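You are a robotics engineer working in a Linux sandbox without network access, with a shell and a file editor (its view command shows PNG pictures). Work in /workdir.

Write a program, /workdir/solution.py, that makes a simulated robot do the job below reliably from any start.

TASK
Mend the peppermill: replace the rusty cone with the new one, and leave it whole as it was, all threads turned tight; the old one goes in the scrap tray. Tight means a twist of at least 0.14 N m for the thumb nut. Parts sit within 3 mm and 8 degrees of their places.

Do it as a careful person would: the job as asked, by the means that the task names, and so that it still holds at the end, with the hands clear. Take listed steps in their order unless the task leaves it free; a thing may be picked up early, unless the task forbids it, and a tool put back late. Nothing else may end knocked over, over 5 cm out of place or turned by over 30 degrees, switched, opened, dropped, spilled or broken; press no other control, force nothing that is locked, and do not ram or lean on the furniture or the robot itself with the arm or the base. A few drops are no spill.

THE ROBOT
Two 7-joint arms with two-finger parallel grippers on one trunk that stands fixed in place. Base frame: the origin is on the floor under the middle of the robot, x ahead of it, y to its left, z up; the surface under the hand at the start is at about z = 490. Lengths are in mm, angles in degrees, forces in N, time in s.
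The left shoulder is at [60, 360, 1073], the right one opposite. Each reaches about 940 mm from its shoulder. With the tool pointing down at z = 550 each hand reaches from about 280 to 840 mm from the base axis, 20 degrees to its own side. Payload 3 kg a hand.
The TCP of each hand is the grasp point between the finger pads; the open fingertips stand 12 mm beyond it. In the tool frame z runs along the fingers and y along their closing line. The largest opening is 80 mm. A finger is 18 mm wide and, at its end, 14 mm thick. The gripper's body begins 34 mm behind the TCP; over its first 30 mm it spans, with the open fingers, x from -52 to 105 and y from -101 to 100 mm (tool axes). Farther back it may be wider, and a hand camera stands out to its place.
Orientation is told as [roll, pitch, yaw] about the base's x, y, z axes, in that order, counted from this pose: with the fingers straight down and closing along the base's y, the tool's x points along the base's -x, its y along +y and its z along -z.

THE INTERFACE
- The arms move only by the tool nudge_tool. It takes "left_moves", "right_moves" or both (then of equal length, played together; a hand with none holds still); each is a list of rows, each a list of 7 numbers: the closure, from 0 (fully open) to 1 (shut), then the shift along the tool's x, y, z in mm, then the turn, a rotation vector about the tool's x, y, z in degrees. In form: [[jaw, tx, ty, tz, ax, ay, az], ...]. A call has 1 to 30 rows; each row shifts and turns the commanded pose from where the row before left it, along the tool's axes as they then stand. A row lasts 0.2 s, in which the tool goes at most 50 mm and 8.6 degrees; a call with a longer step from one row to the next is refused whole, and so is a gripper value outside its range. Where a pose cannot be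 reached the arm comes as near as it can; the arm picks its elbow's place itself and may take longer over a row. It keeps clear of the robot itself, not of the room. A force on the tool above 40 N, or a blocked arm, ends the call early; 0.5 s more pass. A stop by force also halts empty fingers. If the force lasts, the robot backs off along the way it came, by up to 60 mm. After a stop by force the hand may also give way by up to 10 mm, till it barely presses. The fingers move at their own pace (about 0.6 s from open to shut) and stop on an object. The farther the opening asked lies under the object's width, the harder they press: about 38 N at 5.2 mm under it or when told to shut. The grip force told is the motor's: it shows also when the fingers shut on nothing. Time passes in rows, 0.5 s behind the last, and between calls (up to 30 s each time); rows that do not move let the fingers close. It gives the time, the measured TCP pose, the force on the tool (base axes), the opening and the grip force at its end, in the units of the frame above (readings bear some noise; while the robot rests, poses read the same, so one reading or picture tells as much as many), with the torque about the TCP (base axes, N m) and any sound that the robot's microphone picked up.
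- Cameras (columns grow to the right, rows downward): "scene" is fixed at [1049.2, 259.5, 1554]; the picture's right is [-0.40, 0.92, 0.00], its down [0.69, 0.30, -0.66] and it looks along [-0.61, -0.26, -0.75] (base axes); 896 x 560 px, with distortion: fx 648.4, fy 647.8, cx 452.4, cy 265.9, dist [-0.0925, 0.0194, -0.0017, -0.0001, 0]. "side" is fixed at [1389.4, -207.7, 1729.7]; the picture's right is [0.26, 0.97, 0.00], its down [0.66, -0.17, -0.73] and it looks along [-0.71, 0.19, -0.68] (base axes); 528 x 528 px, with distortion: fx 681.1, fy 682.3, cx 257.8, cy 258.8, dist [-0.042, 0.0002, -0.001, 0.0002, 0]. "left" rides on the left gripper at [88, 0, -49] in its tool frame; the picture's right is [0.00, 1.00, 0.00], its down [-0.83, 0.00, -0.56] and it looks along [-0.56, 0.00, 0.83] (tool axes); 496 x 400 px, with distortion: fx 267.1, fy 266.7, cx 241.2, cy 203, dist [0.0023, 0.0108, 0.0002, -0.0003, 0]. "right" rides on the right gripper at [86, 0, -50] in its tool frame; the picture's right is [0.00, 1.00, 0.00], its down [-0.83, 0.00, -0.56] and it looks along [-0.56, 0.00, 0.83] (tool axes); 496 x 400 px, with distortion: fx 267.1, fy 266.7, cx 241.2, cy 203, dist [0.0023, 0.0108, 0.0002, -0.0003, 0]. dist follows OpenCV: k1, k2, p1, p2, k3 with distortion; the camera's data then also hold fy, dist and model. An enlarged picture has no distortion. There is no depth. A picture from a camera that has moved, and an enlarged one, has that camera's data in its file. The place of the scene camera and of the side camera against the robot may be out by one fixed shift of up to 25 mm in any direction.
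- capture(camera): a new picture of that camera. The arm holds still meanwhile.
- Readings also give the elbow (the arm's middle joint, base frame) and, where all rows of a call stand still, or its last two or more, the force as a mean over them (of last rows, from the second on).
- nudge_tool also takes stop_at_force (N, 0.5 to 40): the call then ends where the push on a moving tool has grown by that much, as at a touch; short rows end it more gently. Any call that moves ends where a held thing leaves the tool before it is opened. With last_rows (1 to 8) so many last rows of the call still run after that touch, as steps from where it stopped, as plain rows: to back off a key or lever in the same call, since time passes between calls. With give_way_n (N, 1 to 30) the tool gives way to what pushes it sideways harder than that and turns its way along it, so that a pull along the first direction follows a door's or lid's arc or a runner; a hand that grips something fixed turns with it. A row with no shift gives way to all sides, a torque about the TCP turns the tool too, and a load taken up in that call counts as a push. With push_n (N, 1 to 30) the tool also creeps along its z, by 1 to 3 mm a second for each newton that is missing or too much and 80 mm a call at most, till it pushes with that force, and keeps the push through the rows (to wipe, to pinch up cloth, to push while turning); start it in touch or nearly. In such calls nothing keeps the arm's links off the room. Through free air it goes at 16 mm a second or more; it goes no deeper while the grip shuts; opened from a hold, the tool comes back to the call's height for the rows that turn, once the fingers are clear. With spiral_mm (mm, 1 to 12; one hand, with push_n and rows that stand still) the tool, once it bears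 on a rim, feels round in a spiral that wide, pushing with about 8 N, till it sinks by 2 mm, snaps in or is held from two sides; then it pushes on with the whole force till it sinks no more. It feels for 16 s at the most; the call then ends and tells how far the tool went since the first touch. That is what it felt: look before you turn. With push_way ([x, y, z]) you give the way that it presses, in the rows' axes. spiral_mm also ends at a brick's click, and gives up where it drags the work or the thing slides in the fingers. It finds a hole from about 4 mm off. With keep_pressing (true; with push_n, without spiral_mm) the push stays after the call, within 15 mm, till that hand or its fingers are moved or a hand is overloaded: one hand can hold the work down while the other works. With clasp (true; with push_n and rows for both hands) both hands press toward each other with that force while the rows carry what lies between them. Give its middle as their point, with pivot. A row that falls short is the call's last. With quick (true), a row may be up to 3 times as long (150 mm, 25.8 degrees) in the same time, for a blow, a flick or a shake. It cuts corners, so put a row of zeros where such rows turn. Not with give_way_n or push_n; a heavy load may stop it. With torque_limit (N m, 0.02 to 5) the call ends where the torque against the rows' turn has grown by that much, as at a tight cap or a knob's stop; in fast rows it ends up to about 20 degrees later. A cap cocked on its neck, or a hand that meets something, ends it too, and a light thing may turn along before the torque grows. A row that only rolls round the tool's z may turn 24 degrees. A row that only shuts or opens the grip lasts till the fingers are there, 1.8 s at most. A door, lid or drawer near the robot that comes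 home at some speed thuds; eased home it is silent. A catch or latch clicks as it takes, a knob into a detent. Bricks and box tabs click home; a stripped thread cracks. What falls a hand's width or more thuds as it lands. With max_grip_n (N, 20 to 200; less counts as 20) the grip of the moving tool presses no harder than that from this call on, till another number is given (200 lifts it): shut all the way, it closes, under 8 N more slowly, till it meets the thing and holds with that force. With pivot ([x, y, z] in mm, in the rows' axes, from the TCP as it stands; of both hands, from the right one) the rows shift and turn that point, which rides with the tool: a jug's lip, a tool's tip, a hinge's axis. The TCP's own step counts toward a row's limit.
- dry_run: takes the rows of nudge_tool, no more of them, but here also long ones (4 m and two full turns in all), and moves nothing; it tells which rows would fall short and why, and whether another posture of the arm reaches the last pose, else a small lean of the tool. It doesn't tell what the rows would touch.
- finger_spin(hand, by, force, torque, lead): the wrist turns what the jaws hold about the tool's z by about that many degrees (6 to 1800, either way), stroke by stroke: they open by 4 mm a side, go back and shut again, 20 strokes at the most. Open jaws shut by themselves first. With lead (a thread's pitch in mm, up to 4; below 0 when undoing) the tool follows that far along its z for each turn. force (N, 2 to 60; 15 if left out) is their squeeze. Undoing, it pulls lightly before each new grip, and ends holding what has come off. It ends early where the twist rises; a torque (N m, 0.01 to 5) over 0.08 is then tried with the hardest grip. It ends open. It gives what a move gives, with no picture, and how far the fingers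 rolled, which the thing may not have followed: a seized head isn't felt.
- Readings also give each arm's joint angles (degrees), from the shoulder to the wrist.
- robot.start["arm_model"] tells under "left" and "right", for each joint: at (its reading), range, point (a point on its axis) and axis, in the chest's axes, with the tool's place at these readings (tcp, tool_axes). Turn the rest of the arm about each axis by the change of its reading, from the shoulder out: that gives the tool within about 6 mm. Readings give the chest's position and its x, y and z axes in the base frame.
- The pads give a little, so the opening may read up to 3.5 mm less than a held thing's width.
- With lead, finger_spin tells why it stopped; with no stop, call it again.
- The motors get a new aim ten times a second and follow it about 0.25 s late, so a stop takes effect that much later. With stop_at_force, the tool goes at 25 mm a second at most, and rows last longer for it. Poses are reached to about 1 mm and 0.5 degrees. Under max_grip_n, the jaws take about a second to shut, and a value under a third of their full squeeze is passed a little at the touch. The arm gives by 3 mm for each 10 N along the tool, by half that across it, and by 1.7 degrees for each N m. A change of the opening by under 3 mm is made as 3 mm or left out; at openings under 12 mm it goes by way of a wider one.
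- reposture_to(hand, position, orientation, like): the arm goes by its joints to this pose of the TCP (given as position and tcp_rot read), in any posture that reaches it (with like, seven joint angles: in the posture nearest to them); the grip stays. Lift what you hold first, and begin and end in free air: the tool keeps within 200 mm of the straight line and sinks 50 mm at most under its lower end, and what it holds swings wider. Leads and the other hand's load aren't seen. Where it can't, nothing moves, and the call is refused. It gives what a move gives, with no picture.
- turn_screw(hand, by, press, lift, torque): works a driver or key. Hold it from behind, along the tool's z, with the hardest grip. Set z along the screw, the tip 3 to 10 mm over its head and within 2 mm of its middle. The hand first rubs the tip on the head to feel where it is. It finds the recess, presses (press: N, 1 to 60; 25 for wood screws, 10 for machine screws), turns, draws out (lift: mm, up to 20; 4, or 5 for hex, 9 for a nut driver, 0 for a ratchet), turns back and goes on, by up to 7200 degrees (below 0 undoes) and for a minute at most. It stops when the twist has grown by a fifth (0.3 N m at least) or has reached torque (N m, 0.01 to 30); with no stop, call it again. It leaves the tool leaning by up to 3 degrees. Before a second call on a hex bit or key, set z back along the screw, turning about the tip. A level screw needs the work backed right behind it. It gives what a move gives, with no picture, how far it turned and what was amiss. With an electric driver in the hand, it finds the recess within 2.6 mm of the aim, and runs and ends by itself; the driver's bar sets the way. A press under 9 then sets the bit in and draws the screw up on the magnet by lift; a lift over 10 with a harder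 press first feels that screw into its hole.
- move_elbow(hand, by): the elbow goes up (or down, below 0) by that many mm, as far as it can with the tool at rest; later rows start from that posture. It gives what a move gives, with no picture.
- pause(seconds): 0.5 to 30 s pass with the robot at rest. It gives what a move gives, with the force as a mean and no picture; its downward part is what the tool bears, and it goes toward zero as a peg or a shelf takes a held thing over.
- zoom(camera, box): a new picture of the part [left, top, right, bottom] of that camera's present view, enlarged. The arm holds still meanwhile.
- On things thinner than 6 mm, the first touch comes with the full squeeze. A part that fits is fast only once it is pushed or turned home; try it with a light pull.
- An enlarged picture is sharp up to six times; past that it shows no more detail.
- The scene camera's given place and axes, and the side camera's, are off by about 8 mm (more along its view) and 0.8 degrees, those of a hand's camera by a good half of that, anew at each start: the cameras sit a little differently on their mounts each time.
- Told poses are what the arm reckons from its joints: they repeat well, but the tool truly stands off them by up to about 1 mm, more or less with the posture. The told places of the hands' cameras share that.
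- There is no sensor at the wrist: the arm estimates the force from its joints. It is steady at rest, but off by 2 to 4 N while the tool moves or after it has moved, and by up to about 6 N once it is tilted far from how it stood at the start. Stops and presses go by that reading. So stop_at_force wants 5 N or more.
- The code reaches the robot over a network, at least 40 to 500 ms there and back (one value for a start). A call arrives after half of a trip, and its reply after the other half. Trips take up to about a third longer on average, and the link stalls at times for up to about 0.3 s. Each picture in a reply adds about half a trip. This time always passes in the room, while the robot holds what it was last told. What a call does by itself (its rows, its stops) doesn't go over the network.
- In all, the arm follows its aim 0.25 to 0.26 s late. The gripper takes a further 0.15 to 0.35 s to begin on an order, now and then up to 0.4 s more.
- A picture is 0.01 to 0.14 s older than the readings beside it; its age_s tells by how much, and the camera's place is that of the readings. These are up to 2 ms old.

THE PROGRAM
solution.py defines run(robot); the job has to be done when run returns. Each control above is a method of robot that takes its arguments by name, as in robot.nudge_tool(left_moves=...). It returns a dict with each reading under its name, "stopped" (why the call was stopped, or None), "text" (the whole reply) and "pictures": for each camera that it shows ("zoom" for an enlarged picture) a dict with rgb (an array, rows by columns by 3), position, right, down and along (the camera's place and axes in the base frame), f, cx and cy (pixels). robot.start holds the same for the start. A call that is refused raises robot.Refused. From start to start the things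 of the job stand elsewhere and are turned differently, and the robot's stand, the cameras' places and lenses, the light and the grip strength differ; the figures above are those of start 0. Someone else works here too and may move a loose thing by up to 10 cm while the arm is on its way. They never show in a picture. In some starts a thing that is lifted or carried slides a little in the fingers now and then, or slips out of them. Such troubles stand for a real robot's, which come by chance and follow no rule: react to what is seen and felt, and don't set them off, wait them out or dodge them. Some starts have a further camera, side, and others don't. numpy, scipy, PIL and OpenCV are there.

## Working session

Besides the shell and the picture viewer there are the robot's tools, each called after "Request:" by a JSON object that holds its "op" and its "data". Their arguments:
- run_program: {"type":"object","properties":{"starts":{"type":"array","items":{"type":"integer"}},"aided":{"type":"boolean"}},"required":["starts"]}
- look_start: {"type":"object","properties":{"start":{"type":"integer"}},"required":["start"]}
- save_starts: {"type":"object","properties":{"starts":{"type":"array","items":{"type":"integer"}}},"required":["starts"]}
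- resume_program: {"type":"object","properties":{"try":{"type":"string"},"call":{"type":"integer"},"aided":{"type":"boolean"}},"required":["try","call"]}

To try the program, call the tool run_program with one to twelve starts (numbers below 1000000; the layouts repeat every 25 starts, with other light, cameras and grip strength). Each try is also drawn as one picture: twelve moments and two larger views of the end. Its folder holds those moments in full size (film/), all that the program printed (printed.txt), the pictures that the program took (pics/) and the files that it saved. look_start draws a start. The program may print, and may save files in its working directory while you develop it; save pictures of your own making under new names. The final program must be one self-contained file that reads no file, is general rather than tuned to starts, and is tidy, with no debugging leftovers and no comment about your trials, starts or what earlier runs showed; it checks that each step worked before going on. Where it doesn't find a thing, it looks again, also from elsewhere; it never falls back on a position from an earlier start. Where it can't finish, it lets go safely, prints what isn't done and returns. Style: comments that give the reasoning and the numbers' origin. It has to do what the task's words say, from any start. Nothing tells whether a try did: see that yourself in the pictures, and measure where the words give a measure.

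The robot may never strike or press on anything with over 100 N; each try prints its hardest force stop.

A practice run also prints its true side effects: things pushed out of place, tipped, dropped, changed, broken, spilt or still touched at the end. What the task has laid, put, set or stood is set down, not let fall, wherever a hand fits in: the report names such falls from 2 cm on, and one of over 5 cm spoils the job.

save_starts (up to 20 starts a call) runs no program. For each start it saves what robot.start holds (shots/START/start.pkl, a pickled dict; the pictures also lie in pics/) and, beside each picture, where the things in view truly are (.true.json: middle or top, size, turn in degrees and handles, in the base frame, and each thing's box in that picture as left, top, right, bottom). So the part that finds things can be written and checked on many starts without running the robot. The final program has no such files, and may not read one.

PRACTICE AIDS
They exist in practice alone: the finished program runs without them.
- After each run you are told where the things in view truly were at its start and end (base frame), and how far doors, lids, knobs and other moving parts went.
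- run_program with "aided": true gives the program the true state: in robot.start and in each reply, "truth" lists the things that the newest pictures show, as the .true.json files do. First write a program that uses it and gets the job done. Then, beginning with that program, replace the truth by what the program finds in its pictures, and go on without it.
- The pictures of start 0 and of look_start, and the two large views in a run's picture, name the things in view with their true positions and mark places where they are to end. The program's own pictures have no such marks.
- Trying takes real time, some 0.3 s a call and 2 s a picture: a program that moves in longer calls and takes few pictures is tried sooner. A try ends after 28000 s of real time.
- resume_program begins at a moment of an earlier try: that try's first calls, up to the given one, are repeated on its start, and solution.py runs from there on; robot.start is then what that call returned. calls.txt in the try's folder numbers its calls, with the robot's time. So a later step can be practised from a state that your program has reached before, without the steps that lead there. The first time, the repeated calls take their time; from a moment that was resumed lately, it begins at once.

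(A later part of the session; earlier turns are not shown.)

```bash
cd /workdir; cat src/c_vision.py src/d_arm.py
```

```text
# --------------------------------------------------------------------------------------- vision

class View:
    """A picture with its camera. error leads from the camera's told pose to its true one."""

    def __init__(self, picture, error=np.eye(4)):
        self.told = shift(*picture['position'])
        self.told[:3, :3] = np.array([picture[k] for k in ('right', 'down', 'along')]).T
        self.pose = self.told @ error
        self.focal = np.array([picture['f'], picture.get('fy', picture['f'])])
        self.centre = np.array([picture['cx'], picture['cy']])
        self.rgb = np.ascontiguousarray(picture['rgb'])
        if picture.get('dist') is not None:
            matrix = np.vstack([np.c_[np.diag(self.focal), self.centre], [0, 0, 1]])
            self.rgb = cv2.undistort(self.rgb, matrix, np.array(picture['dist'], float))
        self.limit = np.array(self.rgb.shape[1::-1]) - 1
        smooth = cv2.GaussianBlur(self.rgb.astype(np.float32), (0, 0), 1.0)
        self.gy, self.gx = np.gradient(smooth, axis=(0, 1))
        # Most pixels show no edge, so the median slope is that of the grain.
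        self.grain = max(1.5, 2.5 * float(np.median(np.sqrt((self.gx**2 + self.gy**2).sum(2)))))
        self.fields = {}
        self.screens = []   # (shape, pose) of known things that may hide others

    def pixels(self, local):
        """The pixels of points that are given in the camera's frame."""
        return self.centre + self.focal * local[..., :2] / np.maximum(local[..., 2:], 1.0)

    def at_height(self, pixels, height):
        rays = np.c_[(pixels - self.centre) / self.focal, np.ones(len(pixels))]
        rays = rays @ self.pose[:3, :3].T
        return self.pose[:3, 3] + rays * (height - self.pose[2, 3]) / rays[:, 2:]

    def scale(self, point):
        """Pixels per mm at a point."""
        return self.focal[0] / max(apply(inv(self.pose), point)[2], 1.0)

    def shows(self, pixels):
        return ((pixels > 2) & (pixels < self.limit - 2)).all(axis=-1)

    def colours(self, points):
        u, v = np.moveaxis(self.pixels(apply(inv(self.pose), points)), -1, 0)
        return np.stack([map_coordinates(self.rgb[..., c].astype(np.float32), [v, u], order=1)
                         for c in range(3)], -1)

    def field(self, blur):
        """Edge directions as complex numbers of twice the angle, whatever the contrast."""
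        if blur not in self.fields:
            xx, yy, xy = ((a * b).sum(2) for a, b in
                          ((self.gx, self.gx), (self.gy, self.gy), (self.gx, self.gy)))
            level = cv2.dilate(xx + yy, np.ones((5, 5))) + self.grain**2
            parts = [cv2.GaussianBlur(v / level, (0, 0), blur) for v in (xx - yy, 2 * xy)]
            self.fields[blur] = np.pad(parts[0] + 1j * parts[1], 1).astype(np.complex64)
        return self.fields[blur]

    def field_at(self, blur, local):
        """The same at points in the camera's frame; it is zero outside the picture."""
        spots = np.clip(self.pixels(local.astype(np.float32)) + 1.5, 0, self.limit + 2).astype(int)
        return self.field(blur)[spots[..., 1], spots[..., 0]]

    def project(self, local, points, directions):
        """The pixels of a shape's edge points, and the edges' normals in the picture."""
        pixels = self.pixels(apply(local, points))
        along = self.pixels(apply(local, points + 1e-3 * directions)) - pixels
        along /= np.linalg.norm(along, axis=1, keepdims=True) + 1e-12
        return pixels, along[:, ::-1] * [1, -1]

    def outline(self, shape, local, coarse=1.0):
        """The edges of a shape posed in the camera's frame: points, pixels, pixel normals."""
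        points, directions = shape.edges(inv(local)[:3, 3], coarse)
        for screen, pose in self.screens:
            camera = inv(pose) @ self.pose
            seen = ~screen.hides(apply(camera @ local, points), camera[:3, 3])
            points, directions = points[seen], directions[seen]
        return points, *self.project(local, points, directions)

    def in_sight(self, shape, pose):
        """The share of a shape's edges that is in the picture and not behind other things."""
        local = inv(self.pose) @ pose
        return (self.shows(self.outline(shape, local)[1]).sum()
                / max(len(shape.edges(inv(local)[:3, 3])[0]), 1))

    def edges_near(self, pixels, normals, reach):
        """The offset of the likeliest edge along each normal, and its weight from 0 to 1."""
        t = np.arange(-math.ceil(reach) - 1.0, math.ceil(reach) + 1.5, 0.5)
        spots = (pixels[:, None] + t[:, None] * normals[:, None]).astype(np.float32)
        gx, gy = (cv2.remap(g, spots, None, cv2.INTER_LINEAR) for g in (self.gx, self.gy))
        across = ((gx * normals[:, :1, None] + gy * normals[:, 1:, None]) ** 2).sum(2)
        total = (gx**2 + gy**2).sum(2)
        before, here, after = across[:, :-2], across[:, 1:-1], across[:, 2:]
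        # An edge counts if it runs within 25 degrees of the model's.
        peak = (here >= before) & (here > after) & (here > 0.82 * total[:, 1:-1])
        weight = peak * here / (here + self.grain**2)
        best = (np.arange(len(pixels)), (weight * np.exp(-(t[1:-1] / reach) ** 2)).argmax(1))
        a, b, c = before[best], here[best], after[best]
        offset = t[1:-1][best[1]] + 0.25 * (a - c) / np.minimum(a - 2 * b + c, -1e-6)
        return np.clip(offset, t[0], t[-1]), weight[best] * self.shows(pixels)


COARSE, FINE = (3.0, 2.0), (1.5, 1.0, 0.6, 0.4)


def fit(sights, place, spread, reaches=FINE):
    """Find the parameters that lay the shapes' edges on those of the pictures.

    sights lists (view, shape); place(parameters) gives each shape's pose in its camera's frame;
    spread is how far each parameter is expected to lie from zero. Each round looks for edges
    within its reach, in mm. Returns the parameters and the share of the edges that was found.
    """
    spread = np.array(spread, float)
    x = np.zeros(len(spread))
    for reach in reaches:
        matches = []
        for (view, shape), local in zip(sights, place(x)):
            scale = view.focal[0] / max(apply(local, shape.middle)[2], 1.0)
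            points, pixels, normals = view.outline(shape, local)
            if len(points) < 20:
                return x, 0.0
            offset, weight = view.edges_near(pixels, normals, max(reach * scale, 4 * reach))
            # The models are good to about 0.15 mm, the edges in a picture to half a pixel.
            matches.append((view, points, pixels + offset[:, None] * normals, normals, weight,
                            max(0.15 * scale, 0.5)))

        def misfit(x):
            return np.concatenate([
                ((view.pixels(apply(local, points)) - target) * normals).sum(1) / noise
                for (view, points, target, normals, _, noise), local in zip(matches, place(x))])

        found = np.concatenate([m[4] for m in matches])
        # Neighbouring points share their errors: a picture counts as 25 independent ones.
        worth = np.concatenate([m[4] * 25 / len(m[4]) for m in matches])
        error = misfit(x)
        slopes = np.array([(misfit(x + d) - error) / 0.01 for d in 0.01 * np.eye(len(x))]).T
        step = np.zeros(len(x))
        for _ in range(6):
            weight = worth / (1 + ((error + slopes @ step) / (3 * reach)) ** 2)
            step = -np.linalg.solve(slopes.T @ (weight[:, None] * slopes) + np.diag(spread**-2),
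                                    slopes.T @ (weight * error) + x * spread**-2)
        x = x + step
    return x, float(np.mean(found * (abs(misfit(x)) < 2)))


def refine(view, shape, pose, spread, axes=np.eye(3)):
    """Fit one pose. spread holds for shifts along and turns about the axes (base by default)."""
    def moved(x):
        return (shift(*(pose[:3, 3] + axes @ x[:3])) @ turn(*(axes @ x[3:]))
                @ shift(*-pose[:3, 3]) @ pose)
    camera = inv(view.pose)
    x, share = fit([(view, shape)], lambda x: [camera @ moved(x)], spread)
    return share, moved(x)


def template(normals):
    """The factors that turn a field's values into 1 where its edges have these normals."""
    return ((normals[:, 0] - 1j * normals[:, 1]) ** 2).astype(np.complex64)


def scan(view, shape, poses, half, ways=np.eye(3)[:2]):
    """Slide the shape from each pose by up to half along two ways; the best places come first."""
    camera, hits = inv(view.pose), []
    for pose in poses:
        points, pixels, normals = view.outline(shape, camera @ pose, coarse=2.0)
        if view.shows(pixels).sum() < 10:
            continue
        # The wider the scan, the more the edges are blurred: some 50 x 50 slides always cover it.
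        scale = view.scale(apply(pose, shape.middle))
        blur = max(1.0, round(max(0.6 * min(shape.step, 1.5), half / 30) * scale * 2) / 2)
        ticks = np.linspace(-half, half, 1 + 2 * math.ceil(half * scale / blur / 1.2))
        slides = np.stack(np.meshgrid(ticks, ticks), -1).reshape(-1, 2) @ ways
        local = apply(camera @ pose, points) + (slides @ camera[:3, :3].T)[:, None]
        score = (view.field_at(blur, local) @ template(normals)).real / len(points)
        hits.append((float(score.max()) * math.sqrt(blur), shift(*slides[score.argmax()]) @ pose))
    return [pose for _, pose in sorted(hits, key=lambda hit: -hit[0])]


def locate(view, shape, poses, half, spread, axes=np.eye(3), tries=3):
    """The best fit (share of edges found, pose) near the poses, sliding in the axes' x-y plane."""
    hits = scan(view, shape, poses, half, axes.T[:2])[:tries]
    return max((refine(view, shape, pose, spread, axes) for pose in hits),
               key=lambda hit: hit[0], default=(0.0, poses[0]))


def sweep(view, thing, point, half):
    """The twelve likeliest poses of a thing that lies any way within half mm of a point.

    The picture's edges are sorted into twelve directions and mapped onto the level plane through
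    the point. There a slide of the thing is a plain shift, so all slides are scored at once.
    """
    shape, camera = thing.shape, inv(view.pose)
    cell = shape.size / 24
    slides, width = math.ceil(half / cell), cell * view.scale(point)
    ticks = np.arange(-slides - 48, slides + 49) * cell
    plane = point + np.stack(np.meshgrid(ticks, ticks, [0], indexing='ij'), -1)[:, :, 0]
    spots = view.pixels(apply(camera, plane)).astype(np.float32) + 1
    # Each edge is widened by about a cell, since the attitudes are only samples.
    disc = cv2.getStructuringElement(cv2.MORPH_ELLIPSE, (1 + 2 * round(0.7 * width),) * 2)
    layers = []
    for way in np.exp(-2j * np.pi * np.arange(12) / 12).astype(np.complex64):
        layer = cv2.dilate(np.maximum((view.field(1.0) * way).real, 0) ** 2, disc)
        layer = cv2.GaussianBlur(layer, (0, 0), width / 2)
        layers.append(cv2.remap(layer, spots, None, cv2.INTER_LINEAR))
    windows = sliding_window_view(np.array(layers), (1 + 2 * slides,) * 2, axis=(1, 2))

    hits = []
    for attitude in thing.attitudes:
        pose = shift(*point) @ attitude @ shift(*-shape.middle)
        edges = shape.edges(apply(inv(pose), view.pose[:3, 3]), 1.5 * cell / shape.step)
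        pixels, normals = view.project(camera @ pose, *edges)
        cells = np.clip((view.at_height(pixels, point[2]) - point)[:, :2] / cell + 48.5, 0, 96)
        ways = np.round(np.arctan2(normals[:, 1], normals[:, 0]) * 12 / np.pi) % 12
        keys = np.c_[ways, cells].astype(int)
        # Edges that fall together count once. Chance alone gives about 0.1 for each.
        keys = keys[np.unique(keys // 2, axis=0, return_index=True)[1]]
        score = (windows[tuple(keys.T)].mean(axis=0) - 0.1) * math.sqrt(len(keys))
        best = np.array(np.unravel_index(score.argmax(), score.shape))
        hits.append((score.max(), shift(*(best - slides) * cell) @ pose))

    marks = shape.middle + shape.size * np.array([[0, 0, 0], [0, 0, 1], [not shape.round, 0, 0]])
    found = []
    for _, pose in sorted(hits, key=lambda hit: -hit[0]):
        if len(found) < 12 and all(np.linalg.norm(apply(pose - other, marks), axis=1).max()
                                   > 0.4 * shape.size for other in found):
            found.append(pose)
    return found


def triangulate(first, second, shape, pose):
    """Fit a pose that the first view suggests to both. Returns the share found and the pose."""
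    camera, other = inv(first.pose), inv(second.pose)
    x, _ = fit([(first, shape)], lambda x: [camera @ varied(pose, x)], [8, 8, 8, 10, 10, 10],
               COARSE + FINE[:-1])
    pose = varied(pose, x)
    # One view leaves the distance open.
    ray = apply(pose, shape.middle) - first.pose[:3, 3]
    ways = np.outer([1, 0], ray / np.linalg.norm(ray))
    pose = next(iter(scan(second, shape, [pose], 25, ways)), pose)
    # The last three parameters allow for the arm's own error between the two views.
    x, share = fit([(first, shape), (second, shape)],
                   lambda x: [camera @ shift(*x[6:]) @ varied(pose, x),
                              other @ shift(*-x[6:]) @ varied(pose, x)],
                   [4, 4, 4, 10, 10, 10, 0.3, 0.3, 0.3], COARSE + FINE)
    return share, varied(pose, x)


def blue_bowls(view):
    """Where the mill's blue hopper may be, as rough middles of its rim; the largest comes first."""
    red, green, blue = np.moveaxis(cv2.blur(view.rgb, (3, 3)) + 6.0, -1, 0)
    mask = ((blue > 1.3 * green) & (blue > 1.6 * red)).astype(np.uint8)
    mask = cv2.morphologyEx(mask, cv2.MORPH_OPEN, np.ones((3, 3)))
    count, labels, stats, middles = cv2.connectedComponentsWithStats(mask)
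    found, used = [], np.zeros(count, bool)
    for label in sorted(range(1, count), key=lambda k: -stats[k, cv2.CC_STAT_AREA])[:5]:
        if used[label] or stats[label, cv2.CC_STAT_AREA] < 60:
            continue
        # Bridge and crank cut the bowl into several patches.
        near = np.linalg.norm(middles - middles[label], axis=1) < stats[label, 2:4].max()
        used |= near
        rows, columns = np.nonzero(near[labels] & (labels > 0))
        rays = np.c_[(np.c_[columns, rows] - view.centre) / view.focal, np.ones(len(rows))]
        rays /= np.linalg.norm(rays, axis=1, keepdims=True)
        # Seen head-on from any side, the bowl is as wide as its rim, which gives its distance.
        facing = Rotation.align_vectors([[0, 0, 1]], [rays.mean(axis=0)])[0]
        rays = facing.apply(rays)
        middle, radius = cv2.minEnclosingCircle((rays[:, :2] / rays[:, 2:]).astype(np.float32))
        local = facing.inv().apply([*middle, 1.0]) * HOPPER_RADIUS / radius
        found.append(apply(view.pose, local))
    # The job is set out on a table in front of the robot.
    return [rim for rim in found if 250 < rim[0] < 1150 and abs(rim[1]) < 750 and rim[2] > 450]


def oddities(view, size, height):
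    """Where unknown things stand out from the ground, as points at a height, and how much."""
    scale = view.focal[0] / (view.pose[2, 3] - height)
    ground = cv2.medianBlur(view.rgb, min(2 * int(1.75 * size * scale) + 1, 255))
    odd = np.abs(np.log((view.rgb + 12.0) / (ground + 12.0))).max(axis=2).astype(np.float32)
    known = np.zeros(odd.shape, np.uint8)
    for shape, pose in view.screens:
        for piece in shape.pieces:
            pixels = view.pixels(apply(inv(view.pose) @ pose, piece.surface(8.0)))
            cv2.fillConvexPoly(known, cv2.convexHull(pixels.clip(-9999, 9999).astype(np.int32)), 1)
    odd[cv2.dilate(known, np.ones((7, 7))) > 0] = 0
    # The opening takes out what is as thin as a groove in the table.
    odd = cv2.morphologyEx(odd, cv2.MORPH_OPEN, np.ones((3, 3)))
    odd = cv2.GaussianBlur(odd, (0, 0), 5 * scale)
    window = np.ones((1 + 2 * int(min(size, 30) * scale),) * 2)
    # The grain of the wood differs from its surroundings by up to a fifth.
    rows, columns = np.nonzero((odd == cv2.dilate(odd, window)) & (odd > 0.22))
    return view.at_height(np.c_[columns, rows], height), odd[rows, columns]


# ------------------------------------------------------------------------------------------ arm

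DOWN = np.diag([-1.0, 1.0, -1.0, 1.0])   # the tool at roll, pitch and yaw zero


def tool(position, yaw, lean=(0.0, 0.0)):
    """A tool pose: fingers down, turned by yaw, then leaned by a level rotation vector."""
    return shift(*position) @ turn(*lean) @ turn(z=yaw) @ DOWN


class Arm:
    """One arm. Rows count from the commanded pose, so that is kept here as aim."""

    def __init__(self, robot, side):
        self.robot, self.side = robot, side
        self.shoulder = np.array([60.0, 360.0 if side == 'left' else -360.0, 1073.0])
        low, high = robot.start['arm_model'][side]['range'][6]
        self.roll_middle, self.roll_half = (low + high) / 2, (high - low) / 2
        self.read(robot.start)
        self.aim = self.pose
        self.asked = min(self.opening, 80.0)

    def read(self, reply):
        angles = reply[f'{self.side}_tcp_rot']
        self.pose = shift(*reply[f'{self.side}_position'])
        self.pose[:3, :3] = Rotation.from_euler('xyz', angles, degrees=True).as_matrix()
        self.pose = self.pose @ DOWN
        self.opening = reply[f'{self.side}_opening']
        self.force = np.array(reply[f'{self.side}_wrist_force'])
        self.torque = np.array(reply[f'{self.side}_wrist_torque'])

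    def middle_yaw(self, position):
        """The yaw at which the last joint is in the middle of its range."""
        return bearing(position - self.shoulder) + self.roll_middle

    def coordinates(self, pose):
        """Position, yaw and lean of a pose, with the yaw counted as the last joint runs."""
        axis = np.cross([0, 0, -1], pose[:3, 2])
        lean = axis[:2] / max(np.linalg.norm(axis), 1e-9) * tilt(pose @ DOWN)
        middle = self.middle_yaw(pose[:3, 3])
        yaw = bearing((turn(*-lean) @ pose @ DOWN)[:3, 0])
        return np.array([*pose[:3, 3], middle + wrap(yaw - middle), *lean])

    def wrist(self, pose):
        """By the arm's model the wrist lies 210 mm behind the TCP and 88 mm off the tool's axis."""
        axis = pose[:3, 2]
        behind = pose[:3, 3] - 210 * axis
        inward = np.cross(np.cross(axis, self.shoulder - behind), axis)
        return behind + 88 * inward / np.linalg.norm(inward)

    def slack(self, pose):
        """How far a pose lies within reach: the stretched arm carries the wrist 719 mm out."""
        return 719 - np.linalg.norm(self.wrist(pose) - self.shoulder)

    def reaches(self, pose):
        off = abs(self.coordinates(pose)[3] - self.middle_yaw(pose[:3, 3]))
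        return self.slack(pose) > 0 and off < self.roll_half - 12

    def within_reach(self, pose, margin=12.0):
        """The pose, drawn in level toward the shoulder as far as needed."""
        while self.slack(pose) < margin and apart(pose, shift(*self.shoulder)) > 300:
            inward = (self.shoulder - pose[:3, 3])[:2]
            pose = shift(*(2 * inward / np.linalg.norm(inward))) @ pose
        return pose

    def play(self, poses, **options):
        """Run one row to each pose. Returns why the arm stopped short, or None."""
        for first in range(0, len(poses), 30):
            rows = []
            for pose in poses[first:first + 30]:
                step = inv(self.aim) @ pose
                angles = Rotation.from_matrix(step[:3, :3]).as_rotvec(degrees=True)
                rows.append([1 - self.asked / 80, *step[:3, 3].tolist(), *angles.tolist()])
                self.aim = pose
            reply = self.robot.nudge_tool(**{f'{self.side}_moves': rows}, **options)
            self.read(reply)
            if reply['stopped'] or 'push_n' in options:
                self.aim = self.pose
            if reply['stopped']:
                return reply['stopped']
        return None

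    def line(self, start, goal, step=45.0, angle=8.0):
        """Poses from start to goal, with a shorter step at each end for a gentle start and stop."""
        a, b = self.coordinates(start), self.coordinates(goal)
        swing = abs(b[3] - a[3]) + np.linalg.norm(b[4:] - a[4:])
        count = math.ceil(max(np.linalg.norm(b[:3] - a[:3]) / step, swing / angle, 1e-6))
        shares = np.append((np.arange(count) + 0.5) / count, 1.0)
        return [tool(c[:3], c[3], c[4:]) for c in a + shares[:, None] * (b - a)]

    def move(self, *goals):
        """Go through free air, resting at each goal so that the lagging arm cuts no corner."""
        poses = []
        for start, goal in zip((self.aim, *goals), goals):
            if not np.allclose(start, goal, atol=0.01):
                poses += self.line(start, goal) + [goal]
        stopped = self.play(poses + [goals[-1]])
        # One reading may be a millimetre short of settled, but their mean is the true aim.
        aim, reading = self.coordinates(self.aim), self.coordinates(self.pose)
        c = aim + (reading - aim) * (0.2 if np.abs(reading - aim).max() < 3 else 1.0)
        self.aim = tool(c[:3], c[3], c[4:])
        return stopped

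    def feel(self, goal, force=6.0, speed=25.0):
        """Go slowly toward the goal until the push grows by force. Returns why it stopped."""
        poses = self.line(self.aim, goal, step=speed * 0.2, angle=2.0)
        stopped = self.play(poses, stop_at_force=force)
        way = goal[:3, 3] - poses[0][:3, 3]
        if stopped and np.linalg.norm(way) > 0.1:
            # The aim now lies on the line, as far along as the tool got.
            left = (goal[:3, 3] - self.pose[:3, 3]) @ way / (way @ way)
            self.aim = shift(*(-left * way)) @ goal
        return stopped

    def grip(self, opening):
        """Set the fingers in a call of its own: they begin late, and must be done before a move."""
        self.asked = opening
        self.play([self.aim])
```

```bash
cd /workdir; cat src/e_eyes.py
```

```text
# ------------------------------------------------------------------------- seeing and getting about

FOUND = 0.45   # the share of a model's edges that has to show for a thing to count as found
SURE = 0.6     # from this share on, a search does not try further places
GLIMPSED = 0.3   # the same between the fingers, where the picture's edge cuts off a part of it
LEVEL = 6.0    # a thing that leans less than this counts as standing
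LOOK_HEIGHT = RIM + 120.0   # the TCP over the mill's foot for a look: any held part clears the tip


class Bench:
    """What is known of the things on the table, and the looks and paths that go with it."""

    def __init__(self, robot):
        self.robot = robot
        self.arm = Arm(robot, 'left')
        self.lens = View(robot.start['pictures']['left'])
        self.mount = inv(self.arm.pose) @ self.lens.told
        self.error = np.eye(4)
        self.mill = self.board = None
        self.stack = {}    # the parts on the spindle, each with its pose in the mill's frame
        self.loose = {}    # the things on the table, each with its pose
        self.lost = {}     # the things that have to be looked for, each with its last known place
        self.searches = 0
        self.held = None   # the part in the fingers
        self.hold = None   # its pose in the tool frame
        self.grip_width = 0.0
        self.nut_bias = None   # how much too high the pictures show the nut
        self.bare = None   # gives the distance from points to the edge of the bare table top
        self.spots = []    # where a part may be laid

    def place(self, part):
        return self.mill @ self.stack[part]

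    def things(self, but=()):
        """Shape and pose of everything that stands on the table or sits on the spindle."""
        known = [(part.shape, self.place(part)) for part in self.stack if part not in but]
        known += [(thing.shape, pose) for thing, pose in self.loose.items() if thing not in but]
        return known + [(shape, pose) for shape, pose in ((MILL, self.mill), (BOARD, self.board))
                        if pose is not None and shape not in but]

    def table(self):
        return self.mill[2, 3] - BOARD_THICKNESS

    def gap(self, points):
        """The least distance of points from the table and from all that is on it."""
        return min([points[:, 2].min() - self.table()]
                   + [shape.gap(apply(inv(at), points)).min() for shape, at in self.things()])

    def clearance(self, pose, opening, load=True):
        """The least gap between the hand at this pose, with its load, and anything else."""
        points = hand_points(opening)
        if self.held and load:
            points = np.vstack([points, apply(self.hold, self.held.shape.points)])
        # The wrist's housing fits into a ball of 80 mm radius.
        return min(self.gap(apply(pose, points)), self.gap(self.arm.wrist(pose)[None]) - 80)

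    def move(self, *goals):
        self.heed(self.arm.move(*goals))

    def heed(self, stopped):
        """After a move that had to run to its end."""
        self.check_fingers()
        if stopped:
            raise Setback(f'the arm was stopped: {stopped}')

    def check_fingers(self):
        if self.held and self.arm.opening < self.grip_width - 4:
            part, self.held = self.held, None
            self.lost[part] = self.arm.pose[:3, 3]
            raise Setback(f'the {part.name} slipped out of the fingers')

    def travel(self, goal):
        """Up, across and down. It crosses as low as is safe, so that a slip would fall little."""
        ends = (self.arm.aim, goal)
        opening = max(self.arm.opening, self.arm.asked)
        lowest = max(pose[2, 3] for pose in ends)
        for height in np.arange(lowest, max(lowest, self.mill[2, 3] + 280) + 1, 15):
            a, b = (self.arm.within_reach(shift(z=height - pose[2, 3]) @ pose, 0) for pose in ends)
            if all(self.clearance(pose, opening) > 12 for pose in self.arm.line(a, b, step=20)):
                break
        self.move(a, b, goal)

    def look(self, points, margin, but=()):
        """An enlarged picture that shows these points and margin mm around them."""
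        local = apply(inv(self.arm.pose @ self.mount @ self.error), points)
        pixels = self.lens.pixels(local)
        extra = margin * self.lens.focal[0] / max(local[:, 2].mean(), 50.0)
        low = np.clip(pixels.min(axis=0) - extra, 0, self.lens.limit)
        high = np.clip(pixels.max(axis=0) + extra, 0, self.lens.limit)
        # The box keeps the picture's proportions, and more than six times shows nothing new.
        half = self.lens.limit / 2 * np.clip(((high - low) / self.lens.limit).max(), 1 / 6, 1)
        middle = np.clip((low + high) / 2, half, self.lens.limit - half)
        box = np.round([*(middle - half), *(middle + half)]).astype(int).tolist()
        view = View(self.robot.zoom(camera='left', box=box)['pictures']['zoom'], self.error)
        view.screens = [(Shape(4.0, *finger_blocks(self.arm.opening)), self.arm.pose)]
        view.screens += [(shape, pose) for shape, pose in self.things(but) if shape is not BOARD]
        if self.held and self.held not in but:
            view.screens.append((self.held.shape, self.arm.pose @ self.hold))
        return view

    def vantage(self, point, height, swing=0.0):
        """A tool pose from which the camera, 88 mm behind the TCP, sees the point well."""
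        yaw = bearing(point - self.arm.shoulder) + swing
        return self.arm.within_reach(tool(point + [0, 0, height], yaw))

    # ----- the mill

    def spot_mill(self, view, height=None):
        """The mill's pose from its blue bowl and its edges; its yaw is good up to quarter turns."""
        best = (0.0, None)
        eye = view.pose[:3, 3]
        for rim in blue_bowls(view):
            if height is None:
                stretches = np.arange(0.86, 1.07, 0.02)
            else:
                stretches = [(height + RIM - eye[2]) / (rim[2] - eye[2])]
            poses = [shift(*(eye + (rim - eye) * stretch)) @ shift(z=-RIM) @ turn(z=yaw)
                     for stretch in stretches for yaw in range(0, 90, 5)]
            spread = [5, 5, 10 if height is None else 0.3, 0.1, 0.1, 5]
            best = max(best, locate(view, MILL, poses, 9, spread, tries=5), key=lambda hit: hit[0])
        return best[1] if best[0] > 0.35 else None

    def first_sight(self):
        """Find the mill from high up: where the cameras first showed blue, else all over."""
        height = self.arm.pose[2, 3]
        guesses = [rim for picture in self.robot.start['pictures'].values()
                   for rim in blue_bowls(View(picture))[:1]]
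        for x, y, *_ in guesses + [(x, y) for x in (700, 500) for y in (150, -100, 400)]:
            self.move(self.arm.within_reach(tool((x - 60, y, height), 0)))
            picture = self.robot.capture(camera='left')['pictures']['left']
            for rim in blue_bowls(View(picture)):
                view = self.look([rim - [0, 0, 20]], 115)
                pose = self.spot_mill(view)
                if pose is not None:
                    return view, pose
        raise Failure('the mill was not found')

    def calibrate(self):
        """Find the mill and, together with it, how the camera truly sits on the hand.

        The camera may be 12 mm off its told place, and a bore leaves a play of 0.4 mm. Views of
        the mill from three sides show the level part of that error and the camera's turn; the
        finger pads show the part along the fingers.
        """
        view, pose = self.first_sight()
        self.mill = pose
        views, poses = [view], [pose]
        for swing in (0, 130, -130):
            over = self.mill[:3, 3] + [0, 0, LOOK_HEIGHT + 15]
            self.travel(self.arm.within_reach(tool(over, self.arm.middle_yaw(over) + swing)))
            view = self.look(self.mill_top(), 25, but=[MILL])
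            pose = self.spot_mill(view)
            if pose is None or apart(pose, self.mill) > 35:
                raise Setback('the mill was not where it had been seen')
            views.append(view)
            poses.append(pose)

        # A first guess: the shift of the camera that makes the views agree on the mill's place.
        rows = [np.c_[np.eye(3), -view.told[:3, :3]] for view in views] + [np.eye(6)[3:] / 20]
        guess = np.linalg.lstsq(np.vstack(rows), np.concatenate([p[:3, 3] for p in poses]
                                                                + [np.zeros(3)]), rcond=None)[0]
        mill, error = shift(*guess[:3]) @ turn(z=bearing(pose[:3, 0])), shift(*guess[3:])
        sights = [(view, MILL) for view in views]
        spread = [8, 8, 8, 0.7, 0.7, 0.7, 8, 8, 8, 0.02, 0.02, 3]

        def place(x):
            camera = inv(varied(error, x[:6]))
            return [camera @ (inv(view.told) @ varied(mill, x[6:]) if shape is MILL
                              else inv(self.mount)) for view, shape in sights]

        x, _ = fit(sights, place, spread, (4, 3, 2, 1, 0.6))
        mill, error = varied(mill, x[6:]), varied(error, x[:6])

        self.error = error
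        self.travel(self.arm.within_reach(tool(over, self.arm.middle_yaw(over))))
        rises = []
        for opening in (20.0, 40.0):
            self.arm.grip(opening)
            pads = fingers(self.arm.opening)
            view = self.look(apply(self.arm.pose, pads.points), 14)
            view.screens = []
            starts = [shift(z=dz) @ self.arm.pose for dz in np.arange(-14, 14.1, 0.5)]
            share, pose = locate(view, pads, starts, 1.5, [1, 1, 3, 0.1, 0.1, 0.1])
            if share < FOUND:
                raise Setback('the finger pads were not seen')
            rises.append(pose[2, 3] - self.arm.pose[2, 3])
            sights.append((view, pads))
        # Pads that seem too high mean a camera, and with it a mill, that lie lower.
        lower = shift(z=-np.mean(rises))
        mill, error = lower @ mill, inv(view.told) @ lower @ view.told @ error
        x, share = fit(sights, place, spread)
        if share < FOUND:
            raise Setback('the views of the mill disagree')
        self.mill, self.error = self.level(varied(mill, x[6:])), varied(error, x[:6])

    @staticmethod
    def level(pose):
        return shift(*pose[:3, 3]) @ turn(z=bearing(pose[:3, 0]))

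    def mill_top(self):
        return apply(self.mill, [(x, y, 85) for x in (-64, 64) for y in (-64, 64)]
                     + [(0, 0, SPINDLE_TIP + 14)])

    def see_mill(self):
        """Renew the mill's pose from where the hand is. Returns the picture."""
        view = self.look(self.mill_top(), 3, but=[MILL])
        poses = [self.mill @ turn(z=yaw) for yaw in (0, -4, 4, -8, 8, -12, 12)]
        share, pose = locate(view, MILL, poses, 5, [3, 3, 0.3, 0.05, 0.05, 5], tries=2)
        if share < FOUND:
            self.find_mill_again()
            raise Setback('the mill had been moved')
        self.mill = self.level(pose)
        return view

    def find_mill_again(self):
        self.move(self.arm.within_reach(shift(z=self.mill[2, 3] + 300 - self.arm.aim[2, 3])
                                        @ self.arm.aim))
        for swing in (0, -100, 70):
            self.travel(self.vantage(self.mill[:3, 3], 330, swing))
            view = self.look([self.mill[:3, 3] + [0, 0, RIM]], 200, but=[MILL, *self.stack])
            pose = self.spot_mill(view, self.mill[2, 3])
            if pose is not None:
                old = bearing(self.mill[:3, 0])
                self.mill = shift(*pose[:3, 3]) @ turn(z=old + wrap(bearing(pose[:3, 0]) - old, 90))
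                return
        raise Failure('the mill was not found again')

    def see_on_spindle(self, view, part, yaws, rises):
        """The best fit of a part on the spindle: share of edges found, pose in the mill's frame."""
        screens = view.screens
        view.screens = [s for s in screens if s[0] not in (part.shape, MILL)] + [(MILL, self.mill)]
        poses = [self.mill @ shift(z=part.seat + rise) @ turn(z=yaw)
                 for yaw in yaws for rise in rises]
        # A loose crank sags by some degrees, the other parts stay level.
        lean = 2.5 if part is crank else 0.5
        share, pose = locate(view, part.shape, poses, 0.3, [0.2, 0.2, 1, lean, lean, 4])
        view.screens = screens
        local = inv(self.mill) @ pose
        return share, shift(z=local[2, 3]) @ turn(z=bearing(local[:3, 0]))

    def see_nut(self):
        """Renew the mill's pose and the nut's height on it. Returns its rise over the seat."""
        share, pose = self.see_on_spindle(self.see_mill(), nut, [0], np.arange(-1, 10, 0.4))
        if share < GLIMPSED:
            if self.rise() > THREAD - 2:   # so far up, it may have fallen off
                self.lost[nut] = self.mill[:3, 3]
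                del self.stack[nut]
            raise Setback('the thumb nut was not seen on the spindle')
        if self.nut_bias is None:   # at the first look it is still tight on its seat
            self.nut_bias = pose[2, 3] - nut.seat
        self.stack[nut] = shift(z=-self.nut_bias) @ pose
        return self.rise()

    def rise(self):
        return self.stack[nut][2, 3] - nut.seat

    def see_crank(self):
        """Renew the crank's yaw. The nut or a finger may hide its arm, so try other sides."""
        corners = apply(self.mill, [(x, y, crank.seat + 20) for x in (-75, 75) for y in (-75, 75)])
        for swing in (None, 100, -60):
            if swing:
                self.travel(self.vantage(self.mill[:3, 3], LOOK_HEIGHT + 15, swing))
            view = self.look(corners, 0, but=[crank])
            share, pose = self.see_on_spindle(view, crank, range(0, 360, 3), [0])
            if share > FOUND:
                self.stack[crank] = shift(z=crank.seat) @ turn(z=bearing(pose[:3, 0]))
                return
        raise Setback('the crank was not seen on the spindle')

    def see_hold(self):
        """Renew the held part's pose. Between the pads it can slide, and swing about their line."""
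        part, pose = self.held, self.arm.pose @ self.hold
        points = part.shape.points[np.hypot(*part.shape.points[:, :2].T) < 60]
        view = self.look(apply(pose, points), 8, but=[part])
        axes = self.arm.pose[:3, [2, 0, 1]]
        share, seen = refine(view, part.shape, pose, [0.5, 0.5, 0.5, 2, 0.5, 1], axes)
        poses = [self.arm.pose @ turn(y=swing) @ self.hold for swing in range(-18, 19, 3)]
        other, slid = locate(view, part.shape, poses, 7, [3, 3, 0.5, 2, 0.5, 4], axes)
        if other > share + 0.05:
            share, seen = other, slid
        if share < GLIMPSED:
            raise Setback(f'the {part.name} was not seen in the fingers')
        self.hold = inv(self.arm.pose) @ seen

    # ----- the table

    def survey(self):
        """Find the green board, and map the bare table top between it and the robot."""
        x, y, top = self.mill[:3, 3]
        self.travel(tool((x - 230, y + 40, top + 380), 0))
        view = View(self.robot.capture(camera='left')['pictures']['left'], self.error)
        cell, origin = 4.0, np.array([x - 400, y - 480])
        grid = origin + cell * np.stack(np.meshgrid(np.arange(190), np.arange(240)), -1)

        def colours(height):
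            return np.log(view.colours(np.dstack([grid, 0 * grid[..., 0] + height])) + 4)

        red, green, blue = np.moveaxis(colours(top), -1, 0)
        mask = ((green - red > 0.15) & (green - blue > -0.1)).astype(np.uint8)
        patches = cv2.findContours(cv2.morphologyEx(mask, cv2.MORPH_OPEN, np.ones((3, 3))),
                                   cv2.RETR_EXTERNAL, cv2.CHAIN_APPROX_NONE)[0]
        patches = [patch for patch in patches if cv2.contourArea(patch) * cell**2 > 4000]
        if not patches:
            raise Setback('the board was not seen')
        middle, sides, yaw = cv2.minAreaRect(np.vstack(patches))
        self.board = (shift(*(origin + cell * np.array(middle)), self.table())
                      @ turn(z=yaw if sides[0] > sides[1] else yaw + 90))

        # Bare wood is what looks like the strip just around the board; its grooves are narrow.
        colour = cv2.medianBlur(colours(self.table()), 5)
        gap = BOARD.gap(apply(inv(self.board), np.dstack([grid, 0 * red + top - 1])))
        unlike = colour - np.median(colour[(gap > 20) & (gap < 60)], axis=0)
        wood = ((abs(unlike[..., 0] - unlike[..., 1]) < 0.12) & (abs(unlike[..., 1]) < 0.4)
                & (abs(unlike[..., 1] - unlike[..., 2]) < 0.25) & (gap > 0))
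        room = cell * cv2.distanceTransform(np.pad(wood, 1).astype(np.uint8), cv2.DIST_L2, 3)
        self.bare = lambda points: map_coordinates(
            room, ((points[:, :2] - origin) / cell + 1).T[::-1], order=1)
        # The robot's side of the mill comes first: a part that rolls off there stays in reach.
        self.spots = sorted(grid[::4, ::4][room[1:-1:4, 1:-1:4] > 40],
                            key=lambda spot: np.linalg.norm(spot - [x - 150, y + 40]))

    # ----- loose things

    def over_tray(self, point):
        return tray in self.loose and TRAY_INSIDE.outside(apply(inv(self.loose[tray]), point)) < 0

    def see_close(self, thing, pose, half):
        """The thing's pose within half mm of this one, from an enlarged picture, or None."""
        view = self.look(apply(pose, thing.shape.points), half, but=[thing])
        swings, lean = np.arange(-16, 17, 4), 3.0
        if thing.shape.round and tilt(pose) < LEVEL:
            swings, lean = [0], 0.3
        poses = [shift(*pose[:3, 3]) @ turn(z=swing) @ shift(*-pose[:3, 3]) @ pose
                 for swing in swings]
        share, pose = locate(view, thing.shape, poses, half, [5, 5, 0.5, lean, lean, 5])
        return pose if share > FOUND and view.in_sight(thing.shape, pose) > 0.5 else None

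    def two_sides(self, point, size):
        """Two tool poses whose cameras stand well apart and see past the mill to this point."""
        ring = point + size * np.array([(0, 0, 0), (1, 0, 0), (0, 1, 0), (-1, 0, 0), (0, -1, 0)])

        def sight(pose):
            camera = pose @ self.mount
            hidden = MILL.hides(apply(inv(self.mill), ring), apply(inv(self.mill), camera[:3, 3]))
            shown = self.lens.shows(self.lens.pixels(apply(inv(camera), ring)))
            return 0.1 + np.mean(shown & ~hidden)

        poses = [self.vantage(np.array([*point[:2], self.mill[2, 3]]), LOOK_HEIGHT + 15, swing)
                 for swing in sorted(range(-150, 151, 30), key=abs)]
        return max(itertools.combinations(filter(self.arm.reaches, poses), 2),
                   key=lambda pair: math.prod(map(sight, pair))
                   * min(apart(*(pose @ self.mount for pose in pair)), 145))

    def see_lying(self, thing, point):
        """The best fit (score, pose) of a thing that lies any way at about this point."""
        shape, views = thing.shape, []
        half = shape.size + 18
        for pose in self.two_sides(point, shape.size):
            self.travel(pose)
            views.append(self.look([point], half + 0.7 * shape.size, but=[thing]))
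        hits = []
        for first, second in (views, views[::-1]):
            for pose in sweep(first, thing, point, half):
                share, pose = triangulate(first, second, shape, pose)
                share *= min(1, *(2 * view.in_sight(shape, pose) for view in views))
                # It has to rest on something. That tells a nut or bridge from its flipped twin.
                afloat = abs(self.gap(apply(pose, shape.points)))
                hits.append((share - 0.04 * max(afloat - 2, 0), pose))
        score, pose = max(hits, key=lambda hit: hit[0])
        if tilt(pose @ inv(thing.rest)) < LEVEL:
            pose = self.level(pose @ inv(thing.rest)) @ thing.rest
        return score, pose

    def clues(self, thing, middle):
        """Where the thing may be, by a wide picture of this point; the likeliest place first."""
        points, strength = oddities(self.look([middle], 1000), thing.shape.size, middle[2] + 8)
        # Known things are left out of that picture, but a part may lie on the mill or in the tray.
        nooks = [*apply(self.mill, [(x, y, RIM - 6) for x in (-30, 30) for y in (-30, 30)]),
                 apply(self.mill, (0, 0, SPINDLE_TIP))]
        if tray in self.loose:
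            nooks.append(apply(self.loose[tray], (0, 0, 18)))
        points, strength = np.vstack([points, *nooks]), np.r_[strength, [0.3] * len(nooks)]
        distance = np.linalg.norm((points - middle)[:, :2], axis=1)
        order = np.argsort(-np.minimum(strength, 0.8) / (100 + distance))
        return points[order][distance[order] < 270][:10]

    def search(self, thing, around):
        """Look for a thing near a point from two sides, then farther out."""
        self.searches += 1
        if self.searches > 12:
            raise Failure(f'the {thing.name} keeps getting lost')
        self.loose.pop(thing, None)
        self.lost[thing] = around
        best, tried = (FOUND, None), []
        outer = [(0, 250), (0, -250), (-220, 0), (200, 0), (-220, 300), (-220, -300)]
        for offset, swing in itertools.product([(0, 0)] + outer, (0, -130)):
            middle = np.array([*(around[:2] + offset), self.mill[2, 3]])
            if not 300 < apart(shift(*middle), shift(*self.arm.shoulder)) < 1000:
                continue
            self.travel(self.vantage(middle, 300, swing))
            for point in self.clues(thing, middle):
                if best[0] < SURE and all(np.linalg.norm(point - old) > thing.shape.size
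                                          for old in tried):
                    tried.append(point)
                    best = max(best, self.see_lying(thing, point), key=lambda hit: hit[0])
            if best[1] is not None:
                self.loose[thing] = best[1]
                del self.lost[thing]
                return
        raise Failure(f'the {thing.name} was not found')

    def find_lost(self, part):
        """A part that slipped may have slid back down the spindle, or lie on the table."""
        last = self.lost[part]
        self.arm.grip(40.0)
        if apart(shift(*last), self.mill) < 100:
            self.travel(self.vantage(self.mill[:3, 3], LOOK_HEIGHT))
            self.see_mill()
            seats = [self.mill @ shift(z=part.seat) @ turn(z=yaw) for yaw in range(0, 360, 90)]
            view = self.look(np.vstack([apply(seat, part.shape.points) for seat in seats]), 10)
            yaws = range(0, part.period, 3) if part in (crank, bridge) else [0]
            share, pose = self.see_on_spindle(view, part, yaws, [0] if part is crank else range(10))
            if share > FOUND:
                self.stack[part] = pose
                del self.lost[part]
                return
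        self.search(part, last)
```

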